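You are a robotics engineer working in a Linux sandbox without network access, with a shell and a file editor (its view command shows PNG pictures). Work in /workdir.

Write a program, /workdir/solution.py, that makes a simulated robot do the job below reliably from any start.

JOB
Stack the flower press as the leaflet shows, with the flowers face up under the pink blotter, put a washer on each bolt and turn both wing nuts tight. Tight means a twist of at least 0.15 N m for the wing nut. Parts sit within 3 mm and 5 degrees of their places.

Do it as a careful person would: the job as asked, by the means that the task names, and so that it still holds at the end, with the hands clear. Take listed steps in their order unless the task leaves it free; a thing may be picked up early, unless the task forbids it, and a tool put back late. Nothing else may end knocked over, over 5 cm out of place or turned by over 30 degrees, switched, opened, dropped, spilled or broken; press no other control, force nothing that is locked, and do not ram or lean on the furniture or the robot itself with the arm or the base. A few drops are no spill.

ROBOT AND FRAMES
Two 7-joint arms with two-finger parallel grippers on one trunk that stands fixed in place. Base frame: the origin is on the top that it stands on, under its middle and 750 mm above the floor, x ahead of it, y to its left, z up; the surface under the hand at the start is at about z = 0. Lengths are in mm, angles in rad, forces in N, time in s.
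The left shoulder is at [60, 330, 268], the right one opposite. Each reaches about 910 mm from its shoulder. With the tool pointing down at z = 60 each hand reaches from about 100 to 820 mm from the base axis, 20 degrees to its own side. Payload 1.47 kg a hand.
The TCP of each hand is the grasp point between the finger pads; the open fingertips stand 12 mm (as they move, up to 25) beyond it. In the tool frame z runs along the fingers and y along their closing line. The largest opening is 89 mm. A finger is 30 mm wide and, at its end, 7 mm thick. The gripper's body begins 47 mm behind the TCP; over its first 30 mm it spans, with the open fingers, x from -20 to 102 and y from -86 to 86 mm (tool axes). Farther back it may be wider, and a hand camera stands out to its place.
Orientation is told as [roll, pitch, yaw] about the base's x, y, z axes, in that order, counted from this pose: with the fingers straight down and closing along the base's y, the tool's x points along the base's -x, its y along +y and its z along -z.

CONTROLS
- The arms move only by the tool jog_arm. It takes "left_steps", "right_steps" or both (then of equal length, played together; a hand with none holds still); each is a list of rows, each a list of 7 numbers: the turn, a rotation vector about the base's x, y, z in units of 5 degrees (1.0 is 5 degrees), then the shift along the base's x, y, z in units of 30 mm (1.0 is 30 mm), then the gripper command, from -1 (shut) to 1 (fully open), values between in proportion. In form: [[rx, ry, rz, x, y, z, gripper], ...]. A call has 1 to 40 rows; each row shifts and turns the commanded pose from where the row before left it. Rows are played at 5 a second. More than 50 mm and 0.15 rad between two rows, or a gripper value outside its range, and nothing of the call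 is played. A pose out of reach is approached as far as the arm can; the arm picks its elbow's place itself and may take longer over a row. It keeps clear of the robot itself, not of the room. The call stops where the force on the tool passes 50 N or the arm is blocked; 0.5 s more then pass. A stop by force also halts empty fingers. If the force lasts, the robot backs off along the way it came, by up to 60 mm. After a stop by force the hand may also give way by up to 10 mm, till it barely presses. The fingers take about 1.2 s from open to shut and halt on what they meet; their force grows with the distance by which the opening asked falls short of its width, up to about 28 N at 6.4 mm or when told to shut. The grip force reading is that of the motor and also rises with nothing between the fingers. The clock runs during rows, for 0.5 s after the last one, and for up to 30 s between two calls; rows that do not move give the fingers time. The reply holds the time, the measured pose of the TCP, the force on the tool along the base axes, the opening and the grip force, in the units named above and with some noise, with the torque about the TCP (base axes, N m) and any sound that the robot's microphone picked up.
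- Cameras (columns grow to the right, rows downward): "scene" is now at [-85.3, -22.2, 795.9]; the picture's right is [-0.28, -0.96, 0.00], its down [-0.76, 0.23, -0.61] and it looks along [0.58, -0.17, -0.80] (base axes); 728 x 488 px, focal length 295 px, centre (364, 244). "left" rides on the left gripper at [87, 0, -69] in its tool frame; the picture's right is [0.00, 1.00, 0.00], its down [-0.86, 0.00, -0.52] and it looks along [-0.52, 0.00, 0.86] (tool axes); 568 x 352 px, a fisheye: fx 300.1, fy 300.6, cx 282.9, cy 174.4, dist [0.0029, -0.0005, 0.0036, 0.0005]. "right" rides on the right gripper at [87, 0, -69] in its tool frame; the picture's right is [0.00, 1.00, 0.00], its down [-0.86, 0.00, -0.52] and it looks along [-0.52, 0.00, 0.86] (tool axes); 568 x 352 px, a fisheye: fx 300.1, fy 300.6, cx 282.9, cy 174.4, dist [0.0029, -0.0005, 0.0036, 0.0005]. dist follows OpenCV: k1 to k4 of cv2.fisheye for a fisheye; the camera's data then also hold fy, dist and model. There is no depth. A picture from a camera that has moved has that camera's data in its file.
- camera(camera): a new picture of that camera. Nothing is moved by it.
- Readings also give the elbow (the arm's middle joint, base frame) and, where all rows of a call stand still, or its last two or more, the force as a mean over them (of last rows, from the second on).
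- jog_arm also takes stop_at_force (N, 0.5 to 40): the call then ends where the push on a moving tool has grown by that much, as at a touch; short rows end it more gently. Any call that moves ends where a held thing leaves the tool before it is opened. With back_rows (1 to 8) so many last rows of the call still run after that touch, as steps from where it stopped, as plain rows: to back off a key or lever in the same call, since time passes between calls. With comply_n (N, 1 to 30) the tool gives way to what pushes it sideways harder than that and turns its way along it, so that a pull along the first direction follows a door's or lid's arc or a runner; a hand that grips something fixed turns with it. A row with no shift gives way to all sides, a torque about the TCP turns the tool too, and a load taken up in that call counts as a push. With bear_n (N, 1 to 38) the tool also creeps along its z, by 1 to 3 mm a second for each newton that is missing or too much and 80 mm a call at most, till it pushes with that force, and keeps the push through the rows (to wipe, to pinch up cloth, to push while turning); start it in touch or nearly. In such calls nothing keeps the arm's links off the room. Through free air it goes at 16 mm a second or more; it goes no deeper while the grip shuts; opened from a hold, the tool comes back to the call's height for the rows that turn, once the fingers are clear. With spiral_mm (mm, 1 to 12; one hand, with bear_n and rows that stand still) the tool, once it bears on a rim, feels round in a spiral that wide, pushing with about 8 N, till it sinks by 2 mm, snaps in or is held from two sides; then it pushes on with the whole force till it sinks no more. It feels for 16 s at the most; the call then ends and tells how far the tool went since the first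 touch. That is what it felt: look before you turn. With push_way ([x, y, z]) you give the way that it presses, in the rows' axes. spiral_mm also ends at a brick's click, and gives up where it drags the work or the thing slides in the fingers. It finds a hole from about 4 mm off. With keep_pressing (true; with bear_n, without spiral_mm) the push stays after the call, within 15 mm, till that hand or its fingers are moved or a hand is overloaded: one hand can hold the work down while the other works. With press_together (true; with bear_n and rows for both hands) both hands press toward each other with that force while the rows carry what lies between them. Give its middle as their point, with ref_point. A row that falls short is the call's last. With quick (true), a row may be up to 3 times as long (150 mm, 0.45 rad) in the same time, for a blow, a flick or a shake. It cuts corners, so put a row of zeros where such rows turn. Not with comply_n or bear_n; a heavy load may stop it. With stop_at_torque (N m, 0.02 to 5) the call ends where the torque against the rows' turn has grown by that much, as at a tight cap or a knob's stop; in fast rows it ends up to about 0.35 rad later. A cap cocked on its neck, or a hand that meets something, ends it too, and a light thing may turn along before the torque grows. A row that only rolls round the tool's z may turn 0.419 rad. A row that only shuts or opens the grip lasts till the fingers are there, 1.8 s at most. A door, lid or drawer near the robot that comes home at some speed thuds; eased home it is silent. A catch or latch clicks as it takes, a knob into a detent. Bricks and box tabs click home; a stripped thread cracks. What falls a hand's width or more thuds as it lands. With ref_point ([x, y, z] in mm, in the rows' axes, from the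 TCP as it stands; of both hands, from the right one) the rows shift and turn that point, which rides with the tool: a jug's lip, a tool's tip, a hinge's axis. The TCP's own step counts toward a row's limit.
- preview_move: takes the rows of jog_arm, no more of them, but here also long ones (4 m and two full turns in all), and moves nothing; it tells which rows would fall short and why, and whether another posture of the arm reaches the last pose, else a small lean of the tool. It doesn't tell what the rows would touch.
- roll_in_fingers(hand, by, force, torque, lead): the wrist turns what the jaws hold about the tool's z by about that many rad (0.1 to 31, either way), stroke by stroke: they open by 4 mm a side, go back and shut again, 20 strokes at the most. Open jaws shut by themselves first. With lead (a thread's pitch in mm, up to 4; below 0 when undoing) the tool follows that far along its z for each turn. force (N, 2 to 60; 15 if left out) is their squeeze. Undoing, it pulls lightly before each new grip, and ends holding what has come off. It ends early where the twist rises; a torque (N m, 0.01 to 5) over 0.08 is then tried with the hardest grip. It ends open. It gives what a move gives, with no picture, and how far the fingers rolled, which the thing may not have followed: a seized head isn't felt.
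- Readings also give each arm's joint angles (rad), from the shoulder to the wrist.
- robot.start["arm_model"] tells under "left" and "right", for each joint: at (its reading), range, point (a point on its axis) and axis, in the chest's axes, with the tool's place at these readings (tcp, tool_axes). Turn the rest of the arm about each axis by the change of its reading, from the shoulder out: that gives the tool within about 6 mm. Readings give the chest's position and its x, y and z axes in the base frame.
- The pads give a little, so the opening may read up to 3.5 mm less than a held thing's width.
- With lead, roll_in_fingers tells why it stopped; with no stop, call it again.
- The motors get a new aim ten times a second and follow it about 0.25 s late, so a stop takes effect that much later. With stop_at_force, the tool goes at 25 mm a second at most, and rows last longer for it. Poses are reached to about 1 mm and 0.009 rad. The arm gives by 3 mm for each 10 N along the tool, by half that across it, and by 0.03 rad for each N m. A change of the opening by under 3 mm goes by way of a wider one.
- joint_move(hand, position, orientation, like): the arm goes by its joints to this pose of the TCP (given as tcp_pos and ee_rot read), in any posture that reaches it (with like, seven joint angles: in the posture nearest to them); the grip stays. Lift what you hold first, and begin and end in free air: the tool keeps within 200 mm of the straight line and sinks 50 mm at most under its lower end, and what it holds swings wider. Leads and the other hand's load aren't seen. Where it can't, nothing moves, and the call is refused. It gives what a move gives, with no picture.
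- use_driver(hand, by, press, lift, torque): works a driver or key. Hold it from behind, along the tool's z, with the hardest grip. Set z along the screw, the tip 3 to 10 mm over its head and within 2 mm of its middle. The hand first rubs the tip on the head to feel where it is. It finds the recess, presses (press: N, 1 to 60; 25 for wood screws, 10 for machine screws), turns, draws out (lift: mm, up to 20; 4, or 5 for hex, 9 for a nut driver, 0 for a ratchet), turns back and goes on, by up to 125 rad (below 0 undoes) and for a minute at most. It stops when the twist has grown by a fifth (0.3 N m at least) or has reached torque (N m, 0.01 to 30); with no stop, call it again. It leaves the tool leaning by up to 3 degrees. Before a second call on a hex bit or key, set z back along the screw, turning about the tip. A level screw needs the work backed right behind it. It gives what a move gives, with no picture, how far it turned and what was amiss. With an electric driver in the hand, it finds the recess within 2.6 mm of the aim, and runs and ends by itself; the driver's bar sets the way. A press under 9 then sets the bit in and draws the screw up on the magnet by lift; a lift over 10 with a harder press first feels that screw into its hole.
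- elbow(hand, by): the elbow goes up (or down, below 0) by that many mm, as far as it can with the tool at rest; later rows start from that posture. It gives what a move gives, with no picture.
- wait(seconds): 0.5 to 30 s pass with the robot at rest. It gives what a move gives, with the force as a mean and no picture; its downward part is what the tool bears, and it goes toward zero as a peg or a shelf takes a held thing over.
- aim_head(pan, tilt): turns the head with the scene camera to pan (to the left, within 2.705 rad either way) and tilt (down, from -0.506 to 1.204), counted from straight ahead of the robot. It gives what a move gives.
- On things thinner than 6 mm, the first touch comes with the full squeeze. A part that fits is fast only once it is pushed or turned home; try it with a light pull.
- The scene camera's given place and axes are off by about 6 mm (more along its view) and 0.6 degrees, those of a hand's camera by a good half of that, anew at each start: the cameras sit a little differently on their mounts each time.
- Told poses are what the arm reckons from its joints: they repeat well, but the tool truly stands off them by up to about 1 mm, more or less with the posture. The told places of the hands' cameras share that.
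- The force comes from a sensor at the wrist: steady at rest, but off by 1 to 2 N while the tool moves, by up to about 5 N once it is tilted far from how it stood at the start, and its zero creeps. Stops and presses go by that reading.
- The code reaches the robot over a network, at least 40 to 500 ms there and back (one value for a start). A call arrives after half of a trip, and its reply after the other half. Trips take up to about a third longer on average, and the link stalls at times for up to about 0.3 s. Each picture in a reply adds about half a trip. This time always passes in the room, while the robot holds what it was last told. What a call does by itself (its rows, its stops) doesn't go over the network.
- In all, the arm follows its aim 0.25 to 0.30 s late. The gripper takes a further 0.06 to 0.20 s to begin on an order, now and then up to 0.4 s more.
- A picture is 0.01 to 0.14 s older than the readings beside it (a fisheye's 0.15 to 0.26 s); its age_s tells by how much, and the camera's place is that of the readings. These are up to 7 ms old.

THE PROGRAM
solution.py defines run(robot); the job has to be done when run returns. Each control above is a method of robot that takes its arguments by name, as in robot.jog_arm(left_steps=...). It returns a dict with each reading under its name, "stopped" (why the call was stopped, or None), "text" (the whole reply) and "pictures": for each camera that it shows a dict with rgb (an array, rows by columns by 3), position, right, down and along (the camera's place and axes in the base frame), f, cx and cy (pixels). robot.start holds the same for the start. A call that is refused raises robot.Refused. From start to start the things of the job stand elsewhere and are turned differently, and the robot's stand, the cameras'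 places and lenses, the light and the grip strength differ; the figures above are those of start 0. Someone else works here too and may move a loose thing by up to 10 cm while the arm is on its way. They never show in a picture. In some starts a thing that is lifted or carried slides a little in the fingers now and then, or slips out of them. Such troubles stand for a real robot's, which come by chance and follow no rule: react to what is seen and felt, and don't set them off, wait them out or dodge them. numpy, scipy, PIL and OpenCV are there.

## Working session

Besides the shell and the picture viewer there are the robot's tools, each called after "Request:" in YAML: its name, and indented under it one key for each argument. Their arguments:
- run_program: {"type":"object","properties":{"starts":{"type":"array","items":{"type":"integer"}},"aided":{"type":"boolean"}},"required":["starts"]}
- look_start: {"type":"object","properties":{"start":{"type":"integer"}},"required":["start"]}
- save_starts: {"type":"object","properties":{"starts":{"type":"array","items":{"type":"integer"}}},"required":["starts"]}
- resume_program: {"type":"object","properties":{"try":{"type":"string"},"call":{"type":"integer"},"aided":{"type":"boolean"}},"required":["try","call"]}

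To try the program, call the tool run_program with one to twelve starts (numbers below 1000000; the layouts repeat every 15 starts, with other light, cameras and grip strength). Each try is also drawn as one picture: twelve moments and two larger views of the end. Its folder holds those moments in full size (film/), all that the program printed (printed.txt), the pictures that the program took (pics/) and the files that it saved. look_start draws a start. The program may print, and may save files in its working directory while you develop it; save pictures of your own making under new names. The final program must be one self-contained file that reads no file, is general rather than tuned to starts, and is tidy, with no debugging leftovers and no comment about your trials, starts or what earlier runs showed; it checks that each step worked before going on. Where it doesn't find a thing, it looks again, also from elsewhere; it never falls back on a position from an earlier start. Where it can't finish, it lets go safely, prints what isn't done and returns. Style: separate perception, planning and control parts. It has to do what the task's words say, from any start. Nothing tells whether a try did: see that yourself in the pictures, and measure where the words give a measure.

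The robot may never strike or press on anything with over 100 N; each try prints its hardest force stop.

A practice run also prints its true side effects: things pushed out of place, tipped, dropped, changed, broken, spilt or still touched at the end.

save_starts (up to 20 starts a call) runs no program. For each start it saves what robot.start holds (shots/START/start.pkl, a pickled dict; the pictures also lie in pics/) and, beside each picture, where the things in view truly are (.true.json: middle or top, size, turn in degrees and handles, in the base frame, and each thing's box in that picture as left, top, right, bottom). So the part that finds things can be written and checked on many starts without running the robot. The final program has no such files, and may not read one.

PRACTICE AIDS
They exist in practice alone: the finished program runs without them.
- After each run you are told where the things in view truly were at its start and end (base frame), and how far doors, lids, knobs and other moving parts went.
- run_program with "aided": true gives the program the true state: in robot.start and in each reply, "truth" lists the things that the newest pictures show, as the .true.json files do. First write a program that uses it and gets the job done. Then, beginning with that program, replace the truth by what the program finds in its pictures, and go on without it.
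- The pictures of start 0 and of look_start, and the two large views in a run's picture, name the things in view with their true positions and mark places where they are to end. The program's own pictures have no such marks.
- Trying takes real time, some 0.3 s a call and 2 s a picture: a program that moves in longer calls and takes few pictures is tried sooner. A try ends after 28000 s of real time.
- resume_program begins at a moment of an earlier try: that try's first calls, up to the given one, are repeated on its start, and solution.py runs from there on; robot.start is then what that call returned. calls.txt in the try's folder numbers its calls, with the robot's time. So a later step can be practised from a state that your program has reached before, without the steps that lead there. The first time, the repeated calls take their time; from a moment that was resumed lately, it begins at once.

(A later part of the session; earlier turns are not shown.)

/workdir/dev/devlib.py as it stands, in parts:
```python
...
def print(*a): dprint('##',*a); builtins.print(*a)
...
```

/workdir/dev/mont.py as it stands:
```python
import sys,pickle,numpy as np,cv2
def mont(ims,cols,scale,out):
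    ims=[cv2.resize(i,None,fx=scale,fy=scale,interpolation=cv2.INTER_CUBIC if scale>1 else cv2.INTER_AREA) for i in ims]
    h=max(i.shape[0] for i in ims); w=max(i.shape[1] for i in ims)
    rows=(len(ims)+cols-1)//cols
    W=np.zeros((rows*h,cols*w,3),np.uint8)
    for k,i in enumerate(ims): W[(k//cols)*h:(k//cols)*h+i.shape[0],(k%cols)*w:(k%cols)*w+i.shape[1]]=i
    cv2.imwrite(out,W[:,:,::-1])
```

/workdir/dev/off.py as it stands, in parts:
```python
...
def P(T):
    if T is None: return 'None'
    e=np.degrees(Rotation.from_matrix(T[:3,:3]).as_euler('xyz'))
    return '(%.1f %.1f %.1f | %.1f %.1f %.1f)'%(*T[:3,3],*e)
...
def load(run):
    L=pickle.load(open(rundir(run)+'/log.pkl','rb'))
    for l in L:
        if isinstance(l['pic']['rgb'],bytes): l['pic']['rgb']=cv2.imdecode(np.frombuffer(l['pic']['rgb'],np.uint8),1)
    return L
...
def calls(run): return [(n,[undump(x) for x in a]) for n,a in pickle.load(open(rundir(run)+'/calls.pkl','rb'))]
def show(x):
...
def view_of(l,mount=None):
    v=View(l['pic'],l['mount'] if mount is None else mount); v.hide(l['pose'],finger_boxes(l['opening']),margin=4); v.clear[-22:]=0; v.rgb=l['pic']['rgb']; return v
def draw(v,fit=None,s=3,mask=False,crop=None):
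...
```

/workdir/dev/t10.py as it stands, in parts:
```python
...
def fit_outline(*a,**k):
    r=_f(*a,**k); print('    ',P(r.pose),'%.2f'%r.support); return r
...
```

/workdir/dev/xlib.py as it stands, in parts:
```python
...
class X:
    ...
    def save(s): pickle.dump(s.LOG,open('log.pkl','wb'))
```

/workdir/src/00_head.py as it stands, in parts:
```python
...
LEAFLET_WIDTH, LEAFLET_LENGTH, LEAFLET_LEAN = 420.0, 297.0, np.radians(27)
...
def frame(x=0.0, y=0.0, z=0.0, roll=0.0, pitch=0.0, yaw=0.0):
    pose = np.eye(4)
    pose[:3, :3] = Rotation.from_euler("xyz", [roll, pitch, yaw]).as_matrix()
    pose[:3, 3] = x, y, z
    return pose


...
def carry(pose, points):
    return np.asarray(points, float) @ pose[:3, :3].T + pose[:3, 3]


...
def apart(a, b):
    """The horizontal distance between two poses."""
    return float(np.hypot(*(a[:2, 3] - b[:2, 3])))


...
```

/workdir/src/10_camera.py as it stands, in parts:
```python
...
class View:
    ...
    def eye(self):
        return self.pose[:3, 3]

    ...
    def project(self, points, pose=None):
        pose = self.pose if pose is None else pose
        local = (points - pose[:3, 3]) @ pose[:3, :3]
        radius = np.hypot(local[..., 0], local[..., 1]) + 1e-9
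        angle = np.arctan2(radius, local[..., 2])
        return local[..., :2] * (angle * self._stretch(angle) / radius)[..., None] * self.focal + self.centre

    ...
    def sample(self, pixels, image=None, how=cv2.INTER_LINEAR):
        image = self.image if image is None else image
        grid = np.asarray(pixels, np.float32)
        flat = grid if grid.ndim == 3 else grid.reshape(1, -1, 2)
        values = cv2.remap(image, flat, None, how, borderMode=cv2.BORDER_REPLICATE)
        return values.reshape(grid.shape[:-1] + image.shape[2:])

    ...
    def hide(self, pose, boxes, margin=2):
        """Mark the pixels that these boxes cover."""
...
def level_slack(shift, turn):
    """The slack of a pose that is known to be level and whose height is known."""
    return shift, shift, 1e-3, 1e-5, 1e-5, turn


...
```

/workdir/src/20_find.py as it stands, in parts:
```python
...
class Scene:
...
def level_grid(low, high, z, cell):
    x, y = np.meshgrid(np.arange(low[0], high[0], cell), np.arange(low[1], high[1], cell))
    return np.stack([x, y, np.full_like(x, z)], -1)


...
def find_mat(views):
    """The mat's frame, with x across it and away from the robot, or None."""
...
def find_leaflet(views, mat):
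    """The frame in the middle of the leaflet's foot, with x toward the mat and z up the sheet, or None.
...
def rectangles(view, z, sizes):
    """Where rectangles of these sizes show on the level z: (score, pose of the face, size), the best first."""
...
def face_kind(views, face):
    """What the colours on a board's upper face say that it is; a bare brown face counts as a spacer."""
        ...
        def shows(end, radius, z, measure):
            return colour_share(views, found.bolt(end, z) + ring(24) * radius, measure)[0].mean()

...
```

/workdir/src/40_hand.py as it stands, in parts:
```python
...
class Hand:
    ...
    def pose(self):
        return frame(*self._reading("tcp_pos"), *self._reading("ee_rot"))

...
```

```bash
cd /workdir; cat > dev/t12.py <<'E'
exec(open('/workdir/dev/off.py').read())
from PIL import Image
ims=[]
for run,i,pt in (('016_start0',3,(344,52,21)),('016_start7',3,(360,-115,21))):
    L=load(run); n,a=calls(run)[i]
    vs=[view_of(L[k]) for k in a[0]]
    row=[]
    for v in vs:
        c=v.project(np.array(pt,float)); row.append(draw(v,None,2,False,(c[0],c[1],80)))
        print([(round(s,2),P(f),face_kind(vs,f)) for s,f,_ in rectangles(v,18.0,[(149,51)]) if apart(f,frame(*pt))<30])
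    ims.append(np.hstack(row))
row=[]
for run in ('016_start10','016_start2'):
    L=load(run); n,a=calls(run)[17]
    for k in a[0]:
        v=view_of(L[k]); c=v.project(a[1].pose[:3,3]); row.append(cv2.resize(draw(v,None,1,False,(c[0],c[1],160)),(320,320)))
ims.append(np.hstack(row))
Image.fromarray(np.vstack(ims)).save('pics/a.png')
E
python dev/t12.py; grep -n "start_nut\|fit_held\|fit_bolts\|plan_\|fit_part\|put_down\|read_press\|Trouble" runs/016_start4/out.txt | sed -n '/no room/,$p' | cut -c1-230 | head -50
```

```text
[]
[]
[(0.72, '(345.0 49.4 18.0 | 0.0 0.0 102.0)', 'top')]
[]
[]
[]
[]
[]
485:## Trouble with starting the left nut: the fingers have no room at the nut.
492: > read_press #93 PRESS (380.6 -91.4 8.6 | -0.2 0.2 89.9) L5 w[-1, 1] n[] s0.83 cpu 0.1
510: > fit_part #95 nut (476.0 -122.9 17.9 | 117.9 0.3 142.8) s0.82 cpu 1.0
511: > plan_grasps #96 [[37.87, grasp (0.0 19.2 2.8 | 180.0 -62.1 90.0) w32 o45 g1 sq0], [38.38, grasp (0.0 19.2 2.8 | -180.0 62.1 -90.0) w32 o45 g1 sq0], [39.87, grasp (0.0 19.2 2.8 | 180.0 -62.1 90.0) w32 o41 g1 sq0]] cpu 0.0
512: > plan_grasps #97 [[36.98, grasp (0.0 19.2 2.8 | -180.0 62.1 -90.0) w32 o45 g1 sq0], [38.98, grasp (0.0 19.2 2.8 | -180.0 62.1 -90.0) w32 o41 g1 sq0], [39.48, grasp (0.0 21.6 7.2 | -180.0 62.1 -90.0) w32 o45 g1 sq0]] cpu 0.0
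523:   pic 126 right ['fetch', 'start_nut']
524: > fit_held #98 nut (475.6 -123.3 52.0 | 116.9 0.4 142.3) s0.79 cpu 0.0
525: > plan_put_downs #99 [[29.73, (474.8 -122.6 34.8 | 1.7 56.7 -87.5)], [30.05, (474.9 -147.6 34.8 | 1.7 56.7 -87.5)], [30.12, (474.8 -97.6 34.8 | 1.7 56.7 -87.5)]] cpu 0.5
526:   . 764 r n20 (475.1 -123.3 45.0 | 1.0 56.7 -88.2) w32.1/26.0 F[1.4, 1.6, 0.6] Tz0.18 J1 5 ey -316 ['put_down', 'fetch']   
527:   . 767 r n10 (475.0 -123.5 34.5 | 1.0 56.7 -88.3) w32.1/26.0 F[1.4, 1.5, 0.8] Tz0.19 J1 5 ey -315 ['advance', 'put_down'] {'stop_at_force': 3.0} stopped in row 10 (right hand): the force on the tool changed by as much as was
529:   . 770 r n3 (475.2 -143.3 47.3 | 1.0 56.7 -88.3) w42.0/42.1 F[1.3, 1.4, 0.5] Tz0.17 J1 3 ey -322 ['put_down', 'fetch']   
535: > fit_part #100 nut (474.9 -106.1 17.9 | 118.2 0.9 179.6) s0.87 cpu 1.0
536: > plan_grasps #101 [[37.61, grasp (0.0 19.4 2.6 | 180.0 -61.8 90.0) w32 o45 g1 sq0], [39.61, grasp (0.0 19.4 2.6 | 180.0 -61.8 90.0) w32 o41 g1 sq0], [40.09, grasp (0.0 19.4 2.6 | -180.0 61.8 -90.0) w32 o45 g1 sq0]] cpu 0.0
537: > plan_grasps #102 [[37.85, grasp (0.0 19.4 2.6 | -180.0 61.8 -90.0) w32 o45 g1 sq0], [39.50, grasp (0.0 19.4 2.6 | 180.0 -61.8 90.0) w32 o45 g1 sq0], [39.85, grasp (0.0 19.4 2.6 | -180.0 61.8 -90.0) w32 o41 g1 sq0]] cpu 0.0
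549:   pic 130 right ['fetch', 'start_nut']
550: > fit_held #103 nut (474.6 -107.1 51.0 | 115.5 -1.1 179.7) s0.85 cpu 0.0
551: > plan_put_downs #104 [[28.44, (518.4 -93.5 35.2 | -2.2 55.4 -154.9)], [28.48, (499.5 -97.7 35.2 | -2.2 55.4 -94.9)], [28.56, (520.9 -96.4 35.2 | -2.2 55.4 -124.9)]] cpu 0.5
552:   . 811 r n23 (517.3 -93.4 45.0 | -2.0 55.4 -154.7) w32.1/26.0 F[1.1, 0.8, 0.3] Tz-0.03 J1 61 ey -211 ['put_down', 'fetch']   
553:   . 814 r n10 (517.9 -93.9 35.0 | -1.9 55.4 -154.7) w32.1/26.0 F[1.1, 0.8, 1.0] Tz-0.04 J1 76 ey -168 ['advance', 'put_down'] {'stop_at_force': 3.0} stopped in row 10 (right hand): the force on the tool changed by as much as 
555:   . 817 r n3 (500.3 -103.0 48.3 | -2.1 55.4 -154.8) w42.0/42.1 F[1.3, 0.7, 0.8] Tz-0.02 J1 85 ey -174 ['put_down', 'fetch']   
561: > fit_part #105 nut (533.9 -85.2 17.1 | 117.0 -0.0 129.3) s0.81 cpu 1.2
562: > plan_grasps #106 [[40.88, grasp (-0.0 17.6 -1.6 | 180.0 63.0 -90.0) w32 o45 g1 sq0], [41.43, grasp (-0.0 17.6 -1.6 | 180.0 -63.0 90.0) w32 o45 g1 sq0], [41.79, grasp (0.0 19.9 2.9 | 180.0 63.0 -90.0) w32 o41 g1 sq0]] cpu 0.
563: > plan_grasps #107 [[39.92, grasp (-0.0 17.6 -1.6 | 180.0 63.0 -90.0) w32 o45 g1 sq0], [40.85, grasp (0.0 19.9 2.9 | 180.0 63.0 -90.0) w32 o41 g1 sq0], [41.36, grasp (0.0 19.9 2.9 | 180.0 63.0 -90.0) w32 o45 g1 sq0]] cpu 0.0
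574:   pic 134 right ['fetch', 'start_nut']
575: > fit_held #108 nut (533.7 -86.6 51.4 | 113.4 1.9 128.7) s0.82 cpu 0.0
576: > plan_put_downs #109 [[33.96, (517.7 -94.3 35.5 | 2.0 53.4 -145.2)], [34.03, (516.6 -90.1 35.5 | 2.0 53.4 -175.2)], [34.17, (520.7 -97.5 35.5 | 2.0 53.4 -115.2)]] cpu 0.5
577:   . 855 r n15 (517.2 -94.2 45.5 | 2.6 53.2 -144.5) w32.1/26.0 F[1.1, 0.8, 0.5] Tz-0.02 J1 -19 ey -373 ['put_down', 'fetch']   
578:   . 858 r n10 (517.3 -94.0 35.6 | 2.6 53.2 -144.6) w32.1/26.0 F[1.5, 0.7, 1.3] Tz-0.01 J1 -18 ey -372 ['advance', 'put_down'] {'stop_at_force': 3.0} stopped in row 10 (right hand): the force on the tool changed by as much as 
580:   . 861 r n4 (501.3 -104.0 50.1 | 2.6 53.3 -144.5) w42.0/42.1 F[1.3, 1.2, 0.5] Tz-0.04 J1 -21 ey -378 ['put_down', 'fetch']   
586: > fit_part #110 nut (525.4 -88.8 7.8 | 0.0 -0.0 132.6) s0.87 cpu 1.1
587: > plan_grasps #111 [[1.09, grasp (0.0 0.0 27.7 | 0.0 0.0 90.0) w32 o45 g0 sq1], [1.39, grasp (0.0 0.0 27.7 | 0.0 0.0 -90.0) w32 o45 g0 sq1], [3.09, grasp (0.0 0.0 27.7 | 0.0 0.0 90.0) w32 o41 g0 sq1]] cpu 0.0
588: > plan_grasps #112 [[0.04, grasp (0.0 0.0 27.7 | 0.0 0.0 90.0) w32 o45 g0 sq1], [2.04, grasp (0.0 0.0 27.7 | 0.0 0.0 90.0) w32 o41 g0 sq1], [2.53, grasp (-0.0 -5.0 27.7 | 0.0 0.0 90.0) w32 o45 g0 sq1]] cpu 0.0
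596:   pic 138 right ['fetch', 'start_nut']
597: > fit_held #113 nut (526.0 -89.0 43.3 | -0.0 0.0 132.3) s0.92 cpu 0.1
600: > fit_held #114 nut (433.6 -15.7 78.2 | -0.0 0.0 -101.4) s0.92 cpu 0.1
603: > fit_held #115 nut (423.3 -64.8 77.9 | -0.0 0.0 -102.2) s0.93 cpu 0.1
604: > fit_bolts #116 (380.6 -91.3 8.0 | -0.0 0.0 89.9) cpu 0.0
605:   . 900 r n6 (380.3 -29.4 92.7 | 0.6 -0.4 -11.9) w31.5/26.0 F[-0.3, 0.2, 0.0] Tz0.00 J1 22 ey -282 ['thread', 'start_nut']   
609:   pic 141 right ['thread', 'start_nut']
610: > fit_held #117 nut (380.9 -28.6 64.8 | -0.0 0.0 -102.8) s0.92 cpu 0.1
612:   . 916 r n37 (379.9 -29.6 82.9 | 0.5 -0.4 98.0) w31.5/26.0 F[-0.2, -1.2, 4.4] Tz0.02 J1 40 ey -269 ['turn_about', 'start_nut'] {'bear_n': 3}  
614:   . 919 r n2 (379.7 -28.8 112.0 | 0.4 -0.5 98.3) w43.5/43.5 F[0.0, 0.6, 0.1] Tz-0.01 J1 40 ey -281 ['lift', 'start_nut']   
619: > read_press #118 PRESS (379.9 -92.9 8.5 | -0.3 0.1 89.7) L5 w[-1, 1] n[1] s0.73 cpu 0.1
626: > fit_part #119 nut (612.9 -14.4 0.2 | 0.0 -0.0 123.1) s0.90 cpu 1.0
627: > plan_grasps #120 [[1.22, grasp (-0.0 -0.0 27.7 | 0.0 0.0 90.0) w32 o45 g0 sq1], [2.58, grasp (-0.0 -0.0 27.7 | 0.0 0.0 -90.0) w32 o45 g0 sq1], [3.22, grasp (-0.0 -0.0 27.7 | 0.0 0.0 90.0) w32 o41 g0 sq1]] cpu 0.0
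628: > plan_grasps #121 [[0.00, grasp (-0.0 -0.0 27.7 | 0.0 0.0 90.0) w32 o45 g0 sq1], [2.00, grasp (-0.0 -0.0 27.7 | 0.0 0.0 90.0) w32 o41 g0 sq1], [2.50, grasp (-0.0 5.0 27.7 | 0.0 0.0 90.0) w32 o45 g0 sq1]] cpu 0.0
635:   pic 147 right ['fetch', 'start_nut']
636: > fit_held #122 nut (613.1 -15.5 35.6 | -0.0 -0.0 123.6) s0.84 cpu 0.1
639: > fit_held #123 nut (436.3 -155.9 75.6 | -0.0 0.0 -115.1) s0.93 cpu 0.1
642: > fit_held #124 nut (414.0 -200.1 75.2 | -0.0 0.0 -115.1) s0.90 cpu 0.1
```

View /workdir/pics/a.png

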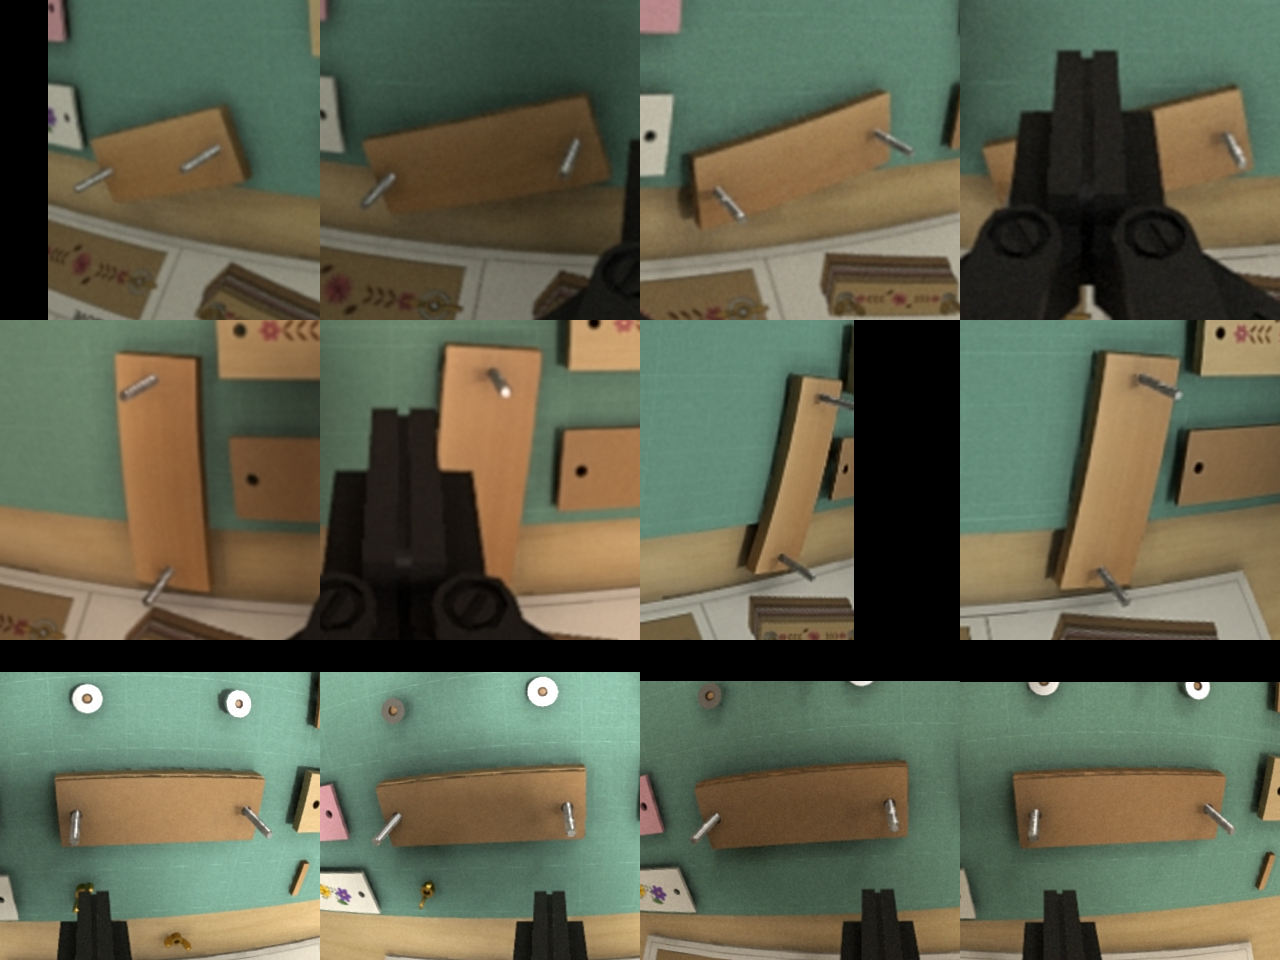

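```bash
cd /workdir; cat > dev/t12.py <<'E'
exec(open('/workdir/dev/off.py').read())
from PIL import Image
ims=[]
_p=peaks
def peaks(v,floor,s): return _p(v,0.45 if floor==0.66 else floor,s)
for run,i,pt in (('016_start0',3,(344,52,21)),('016_start7',3,(360,-115,21))):
    L=load(run); n,a=calls(run)[i]
    vs=[view_of(L[k]) for k in a[0]]
    mat=find_mat(vs); leaflet=find_leaflet(vs,mat)
    for view in vs: view.hide(leaflet, [((0, -LEAFLET_WIDTH / 2, z), (0, LEAFLET_WIDTH / 2, z + 50)) for z in range(0, 250, 50)])
    for v in vs:
        R=rectangles(v,18.0,[(149,51)])
        print([(k,round(s,2),P(f),face_kind(vs,f)) for k,(s,f,_) in enumerate(R) if apart(f,frame(*pt))<30], [round(r[0],2) for r in R])
for run in ('016_start10','016_start2'):
    L=load(run); n,a=calls(run)[17]; vs=[view_of(L[k]) for k in a[0]]; press=a[1]; print(show(press))
    for layers in (0,1):
        o=replace(press,layers=layers); fit=fit_outline(vs,o.outline,press.pose,(3,3,1,.02,.02,.05)); print(layers,P(fit.pose),fit.support,face_kind(vs,fit.pose@frame(z=o.height)))
        ims+=[draw(v,fit,2,False,(*v.project(press.pose[:3,3]),150))[150:450] for v in vs]
    print([(t['name'],t['centre'],t['yaw']) for t in L[a[0][0]]['truth'] if 'base' in t['name'] or 'spacer' in t['name']])
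Image.fromarray(np.vstack([np.hstack(ims[i:i+2]) for i in (0,2,4,6)])).save('pics/a.png')
E
python dev/t12.py
```

```text
[] [1.0, 1.0, 1.0, 1.0, 1.0, 1.0, 1.0, 1.0, 1.0, 1.0, 1.0, 1.0]
[] [1.0, 1.0, 1.0, 1.0, 1.0, 1.0, 1.0, 1.0, 1.0, 1.0, 1.0, 1.0]
[(8, 0.72, '(345.0 49.4 18.0 | 0.0 0.0 102.0)', 'top')] [1.0, 1.0, 1.0, 1.0, 1.0, 1.0, 1.0, 1.0, 0.72, 0.63, 0.63, 0.62]
[] [1.0, 1.0, 1.0, 1.0, 1.0, 1.0, 1.0, 1.0, 1.0, 1.0, 1.0, 1.0]
[] [1.0, 1.0, 1.0, 1.0, 1.0, 1.0, 1.0, 1.0, 1.0, 1.0, 1.0, 1.0]
[] [1.0, 1.0, 1.0, 1.0, 1.0, 1.0, 1.0, 1.0, 1.0, 1.0, 1.0, 1.0]
[] [1.0, 1.0, 1.0, 1.0, 1.0, 1.0, 1.0, 1.0, 0.85, 0.8, 0.8, 0.71]
[] [1.0, 1.0, 1.0, 1.0, 1.0, 1.0, 1.0, 1.0, 1.0, 1.0, 1.0, 0.88]
PRESS (461.0 83.6 8.0 | -0.0 -0.0 92.5) L0 w[] n[] s0.86
0 (459.0 83.3 7.9 | 2.1 0.4 93.1) 0.6871546961325966 spacer
1 (460.9 83.4 8.8 | -0.2 0.1 92.8) 0.7339181286549707 spacer
[('flower press base', [462.0, 83.0, 35.0], -87.0), ('corrugated spacer', [562.0, -107.0, 18.0], 92.0), ('corrugated spacer', [462.0, 83.0, 24.0], 93.0)]
PRESS (450.6 -43.0 8.0 | -0.0 -0.0 93.0) L0 w[] n[] s0.75
0 (448.4 -43.6 7.5 | 2.4 0.4 93.7) 0.6954419889502761 spacer
1 (449.4 -43.7 7.4 | 0.9 0.5 93.8) 0.6937134502923976 spacer
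[('flower press base', [451.0, -43.0, 35.0], 93.0), ('corrugated spacer', [564.0, -231.0, 18.0], 93.0), ('corrugated spacer', [451.0, -43.0, 24.0], 94.0)]
```

View /workdir/pics/a.png

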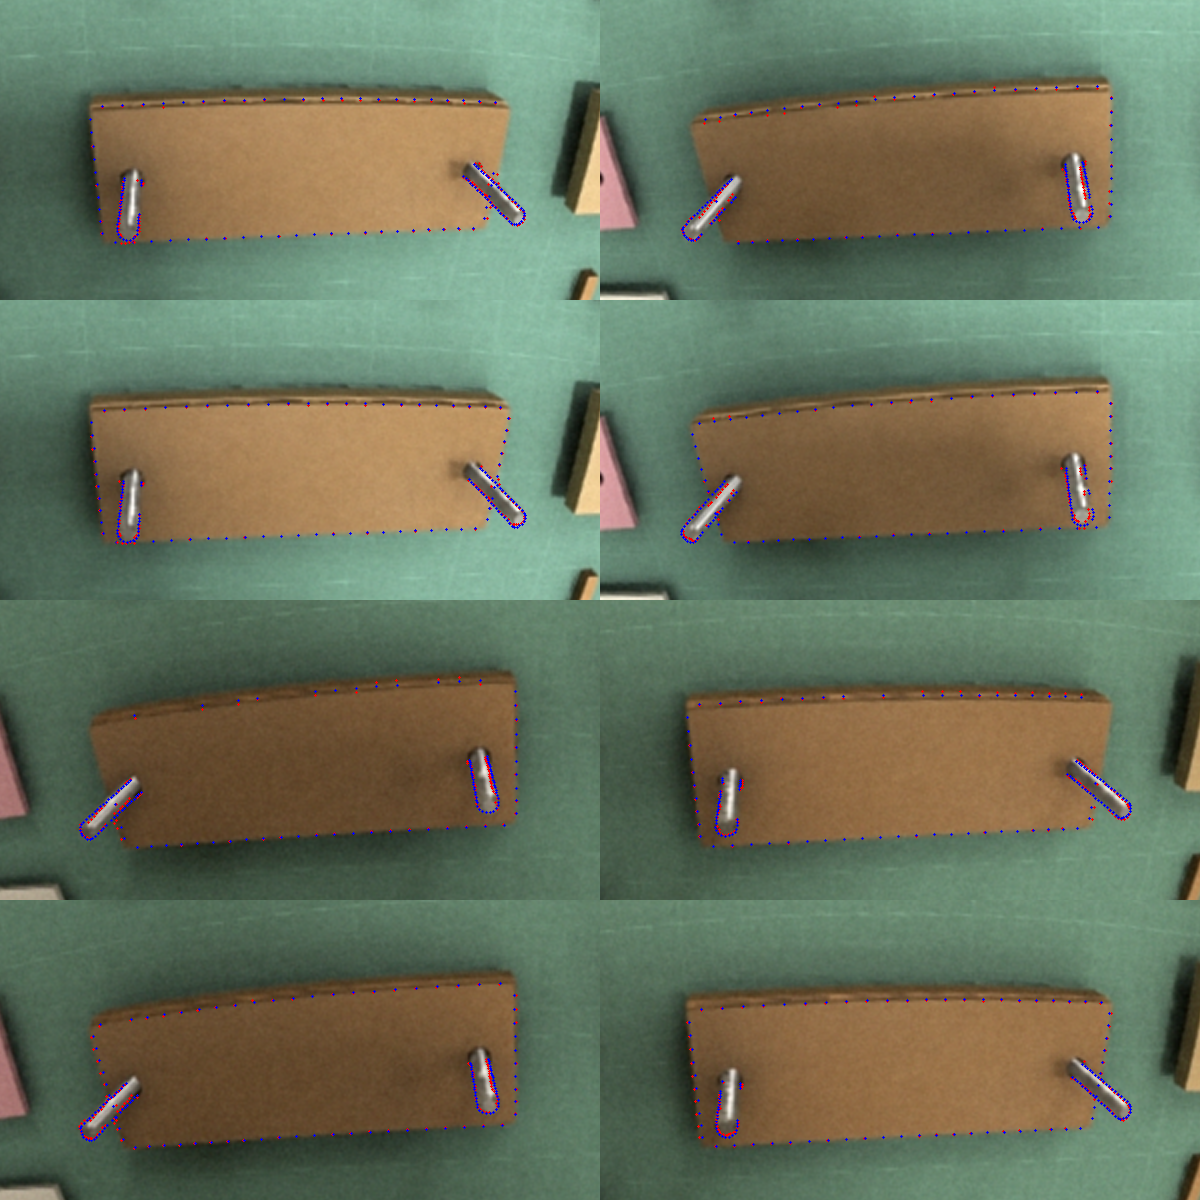

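```bash
cd /workdir; cat > dev/slides.py <<'E'
import sys,re,glob,numpy as np
from scipy.spatial.transform import Rotation as R
def T(s):
    v=[float(x) for x in s.replace('|',' ').split()]; M=np.eye(4); M[:3,3]=v[:3]; M[:3,:3]=R.from_euler('xyz',v[3:],degrees=True).as_matrix(); return M
for f in sorted(sum([glob.glob(f'/workdir/runs/{r}*/out.txt') for r in sys.argv[1:]],[])):
    hand=None; last=None; print(f)
    for l in open(f):
        m=re.match(r'   \. (\d+) (\w) n\d+ \(([^)]*)\)',l)
        if m:
            hand=T(m[3]); t=m[1]
            if 'close_on' in l: last=None
            if 'left the tool' in l: print('   ',t,'LEFT',re.search(r"\['.*?\]",l)[0], 'last',None if last is None else np.round(last[:3,3],1))
        m=re.match(r' > fit_held #(\d+) ([a-z ]+) \(([^)]*)\) s(\S+)',l)
        if m:
            H=np.linalg.inv(hand)@T(m[3])
            if last is not None:
                d=H[:3,3]-last[:3,3]; a=np.degrees(R.from_matrix(H[:3,:3]@last[:3,:3].T).as_rotvec())
                if np.linalg.norm(d)>1.5 or np.linalg.norm(a)>3: print('   ',t,m[2],'slid',np.round(d,1),np.round(a,1),m[4],'#'+m[1])
            last=H
        if 'fit_held' in l and 'None' in l: print('   ',t,l.strip())
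E
python dev/slides.py 015 016
```

```text
/workdir/runs/015_start1/out.txt
    336 LEFT ['lift', 'fetch'] last None
/workdir/runs/015_start3/out.txt
/workdir/runs/016_start0/out.txt
    260 spacer slid [ 0.1 -0.3 -7. ] [-0.1  0.3 -0.1] 0.86 #18
    263 LEFT ['thread', 'lay_on_stack'] last [ -0.2  -0.1 -24.8]
    404 spacer slid [ 6.8 -0.9  0.2] [0.2 1.8 0.3] 0.60 #37
    410 spacer slid [-6.9  0.5 -0.7] [-0.5 -1.5 -0.4] 0.80 #39
/workdir/runs/016_start10/out.txt
/workdir/runs/016_start13/out.txt
/workdir/runs/016_start2/out.txt
/workdir/runs/016_start4/out.txt
    401 top slid [-0.3 -0.1 -3.9] [-1.  -0.4  0.2] 0.72 #50
    638 LEFT ['travel', 'sight_bolts'] last [ -0.8   0.2 -26.9]
/workdir/runs/016_start7/out.txt
```

```bash
cd /workdir; grep -n -A16 "fit_held #35" runs/016_start0/out.txt | cut -c1-150; cat > dev/t13.py <<'E'
exec(open('/workdir/dev/off.py').read())
from PIL import Image
L=load('016_start0'); C=calls('016_start0'); ims=[]
for i in (36,37,39):
    n,a=C[i]; v=view_of(L[a[0]]); part=a[1]
    fit=fit_outline([v],part.outline,part.pose,(2,1,1.5,.03,.05,.03),(6,3,2.5,2)); print(i,P(part.pose),P(fit.pose),fit.support,fit.seen)
    ims.append(draw(v,fit,1,True))
n,a=C[27]; v=view_of(L[a[0][1]+1]); fit=fit_outline([v],a[1].outline,frame(369.6,-33.7,8.3,yaw=np.radians(92)),level_slack(1.5,.03),(6,3,2.5,2)); print(P(fit.pose),fit.support); ims.append(draw(v,fit,1,True))
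Image.fromarray(np.vstack([np.hstack(ims[:2]),np.hstack(ims[2:])])).save('pics/a.png')
E
python dev/t13.py; sed -n 300,312p runs/016_start0/out.txt | cut -c1-330
```

```text
347: > fit_held #35 spacer (533.5 -169.4 50.8 | 0.0 -0.0 89.1) s0.81 cpu 0.1
348-   . 402 r n11 (480.4 39.6 93.0 | 0.3 0.2 -90.6) w49.9/45.5 F[0.2, 0.1, -0.3] Tz0.01 J1 40 ey -216 ['travel', 'sight_bolts']   
349-   pic 85 right ['sight_bolts', 'thread']
350- > fit_held #36 spacer (480.8 40.1 76.2 | 0.0 0.0 89.5) s0.83 cpu 0.1
351-   . 404 r n9 (390.3 -83.7 92.9 | 0.2 0.1 -90.5) w49.9/45.5 F[0.3, 0.4, -0.2] Tz0.00 J1 36 ey -293 ['travel', 'sight_bolts']   
352-   pic 86 right ['sight_bolts', 'thread']
353- > fit_held #37 spacer (389.7 -90.0 76.3 | -0.1 -1.7 89.9) s0.60 cpu 1.1
354- > fit_bolts #38 (436.1 28.2 8.0 | 0.0 0.0 89.3) cpu 0.0
355-   . 408 r n10 (436.5 35.4 81.1 | 0.1 -1.5 -91.0) w49.9/45.5 F[0.4, 0.4, -0.4] Tz0.01 J1 41 ey -224 ['thread', 'lay_on_stack']   
356-   . 409 r n1 (437.4 35.2 82.2 | 0.1 -1.5 -91.5) w49.9/45.5 F[0.4, 0.4, -0.1] Tz0.01 J1 41 ey -224 ['settle', 'thread']   
357-   . 410 r n1 (435.9 34.4 81.0 | 0.1 -1.5 -91.0) w49.9/45.5 F[0.5, 0.4, -0.2] Tz0.00 J1 41 ey -224 ['settle', 'thread']   
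358-   . 410 r n1 (437.6 35.0 81.3 | 0.1 -1.5 -91.0) w49.9/45.5 F[0.3, 0.0, -0.5] Tz0.01 J1 41 ey -224 ['settle', 'thread']   
359-   pic 87 right ['thread', 'lay_on_stack']
360- > fit_held #39 spacer (437.5 35.1 64.0 | 0.5 1.4 89.0) s0.80 cpu 0.8
361-   . 413 r n4 (435.6 28.1 82.8 | 1.0 -0.1 -91.0) w49.9/45.5 F[0.1, 0.4, -0.1] Tz0.00 J1 40 ey -231 ['thread', 'lay_on_stack']   
362-   . 414 r n1 (436.1 27.8 81.6 | 0.5 0.1 -90.5) w49.9/45.5 F[0.4, 0.3, -0.3] Tz0.00 J1 40 ey -231 ['settle', 'thread']   
363-   pic 88 right ['thread', 'lay_on_stack']
36 (480.4 40.0 75.8 | -0.1 -0.4 89.5) (480.8 40.1 76.2 | 0.3 -0.0 89.5) 0.8287037037037036 43.2
37 (390.6 -83.2 76.1 | 0.1 0.1 89.6) (389.9 -82.8 76.1 | 1.1 -1.1 89.7) 0.5407725321888411 46.6
39 (436.9 28.2 64.9 | -0.1 -0.1 89.4) (437.3 27.3 64.3 | 0.0 1.5 89.0) 0.6451612903225806 37.2
(369.1 -33.8 8.3 | 0.0 0.0 91.9) 0.975124378109453
   . 347 r n17 (369.4 -9.5 56.1 | -0.0 -0.1 -88.0) w58.9/59.0 F[0.2, 0.2, -0.2] Tz0.00 J1 37 ey -255 ['pick_up', 'fetch']   
   pic 74 right ['close_on', 'pick_up']
   . 348 r n1 (368.1 -10.2 55.3 | -0.0 -0.1 -88.0) w58.9/59.0 F[0.4, 0.1, -0.2] Tz0.00 J1 37 ey -255 ['settle', 'close_on']   
   . 350 r n7 (368.5 -10.4 35.5 | 0.1 -0.1 -88.0) w58.9/59.0 F[0.2, 0.3, 0.3] Tz0.00 J1 38 ey -246 ['advance', 'close_on'] {'stop_at_force': 4.0} stopped in row 7 (right hand): the force on the tool changed by as much as was asked; the  
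## Trouble with layer 1, the spacer: a finger met something on its way to the spacer.
   . 352 r n7 (368.0 -10.6 129.8 | -0.0 -0.1 -88.0) w58.9/59.0 F[0.1, 0.0, -0.5] Tz-0.01 J1 36 ey -283 ['lift', 'let_go']   
   . 354 r n4 (368.5 -10.1 210.0 | -0.0 -0.1 -88.0) w58.9/59.0 F[0.0, 0.4, -0.4] Tz0.00 J1 36 ey -303 ['lift', 'park']   
   . 359 l n13 (427.9 77.5 139.5 | 0.1 0.0 179.7) w0.0/0.0 F[-0.5, -0.3, -0.3] Tz0.01 J1 37 ey 293 ['travel', 'close_views']   
   pic 75 left ['close_views', 'see_press']
   . 361 l n7 (427.6 -22.5 139.7 | 0.1 0.0 179.7) w0.0/0.0 F[-0.1, -0.5, -0.6] Tz0.01 J1 42 ey 250 ['travel', 'close_views']   
   pic 76 left ['close_views', 'see_press']
 > read_press #30 PRESS (435.8 27.2 7.7 | 0.2 0.2 89.6) L0 w[] n[] s0.79 cpu 0.2
   . 362 l n3 (427.6 -22.3 210.0 | 0.1 0.1 179.8) w0.0/0.0 F[-0.2, -0.4, -0.2] Tz0.01 J1 41 ey 266 ['lift', 'park']   
```

View /workdir/pics/a.png

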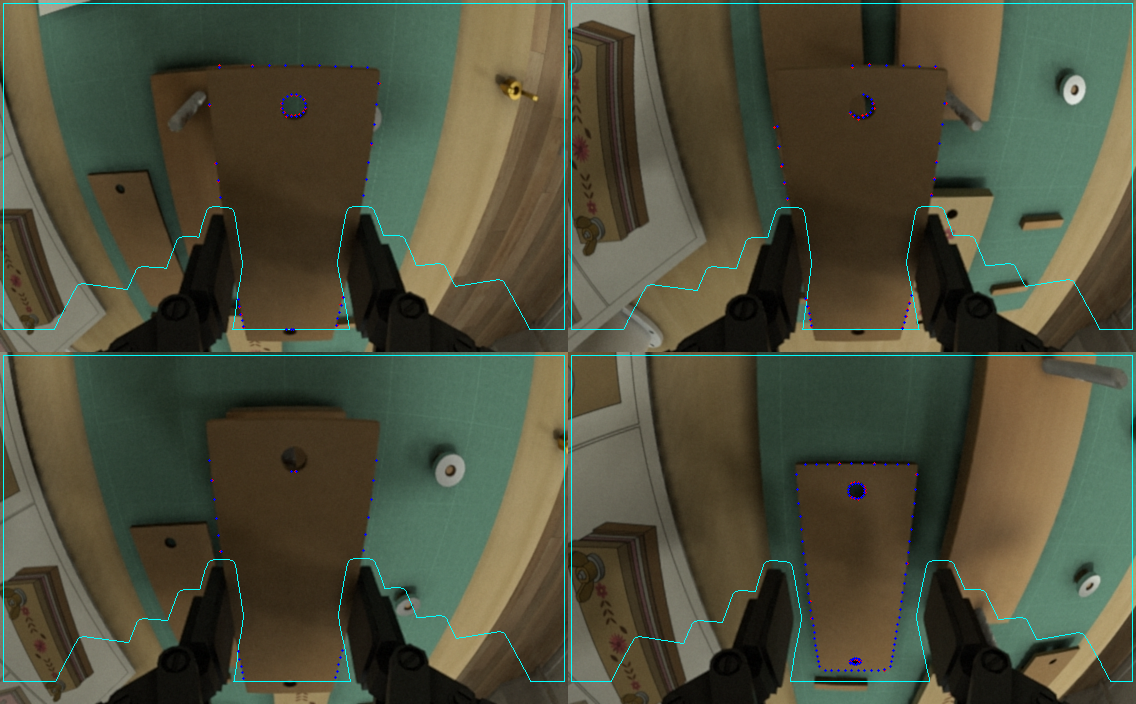

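```bash
cd /workdir; cat > dev/t14.py <<'E'
exec(open('/workdir/dev/off.py').read())
import collections
st=collections.defaultdict(list)
for run in sorted(glob.glob('/workdir/runs/01[56]_*')):
    L=load(run.split('/')[-1]); tr0=L[0]['truth']
    for l in L[18:26]:
        if not l['truth']: continue
        v=view_of(l)
        for t in l['truth']:
            if t['size'][0]<140 or t['size'][0]>160 or t['tilt']>1: continue
            z=t['centre'][2]+t['size'][2]/2 if 'base' not in t['name'] else t['foot_top_z'][0]+13.2
            face=frame(*t['centre'][:2],z,yaw=np.radians(t['yaw']))
            pts=carry(face, level_grid((-50, -16), (51, 17), 0.0, 4.0).reshape(-1, 3)); px=v.project(pts); tones=v.sample(px,v.tones)[v.shows(px)]
            if len(tones)<0.5*len(pts): continue
            m=np.median(tones,0)
            st[t['name']].append([*m,np.percentile(np.linalg.norm(tones-m,axis=1),93),np.percentile(tones[:,0]-m[0],95),np.percentile((tones[:,0]-m[0])-(tones[:,1]-m[1]),95)])
for k,a in st.items():
    a=np.array(a); print(k,len(a)); print(np.round(np.percentile(a,[0,5,50,95,100],axis=0),2))
E
python dev/t14.py
```

```text
flower press base 51
[[0.52 0.19 0.02 0.01 0.01]
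 [0.52 0.21 0.02 0.02 0.02]
 [0.56 0.28 0.05 0.03 0.02]
 [0.6  0.33 0.09 0.04 0.07]
 [0.62 0.34 0.21 0.05 0.13]]
corrugated spacer 80
[[0.5  0.23 0.02 0.01 0.01]
 [0.51 0.23 0.02 0.01 0.01]
 [0.53 0.24 0.02 0.01 0.02]
 [0.56 0.25 0.52 0.02 0.03]
 [0.56 0.27 0.54 0.03 0.05]]
flower press top 49
[[0.42 0.14 0.22 0.23 0.38]
 [0.43 0.15 0.24 0.24 0.4 ]
 [0.45 0.17 0.29 0.28 0.48]
 [0.47 0.19 0.37 0.33 0.58]
 [0.47 0.2  0.38 0.35 0.63]]
flower blotter 47
[[ 0.3  -0.07  0.49  0.19  0.5 ]
 [ 0.31 -0.07  0.51  0.25  0.56]
 [ 0.33 -0.05  0.63  0.33  0.72]
 [ 0.35 -0.01  0.78  0.47  0.92]
 [ 0.36 -0.01  0.81  0.54  0.94]]
plain blotter 46
[[ 0.57 -0.18  0.01  0.    0.01]
 [ 0.58 -0.18  0.01  0.01  0.01]
 [ 0.6  -0.17  0.01  0.01  0.01]
 [ 0.63 -0.16  0.15  0.02  0.02]
 [ 0.65 -0.14  0.22  0.04  0.04]]
```

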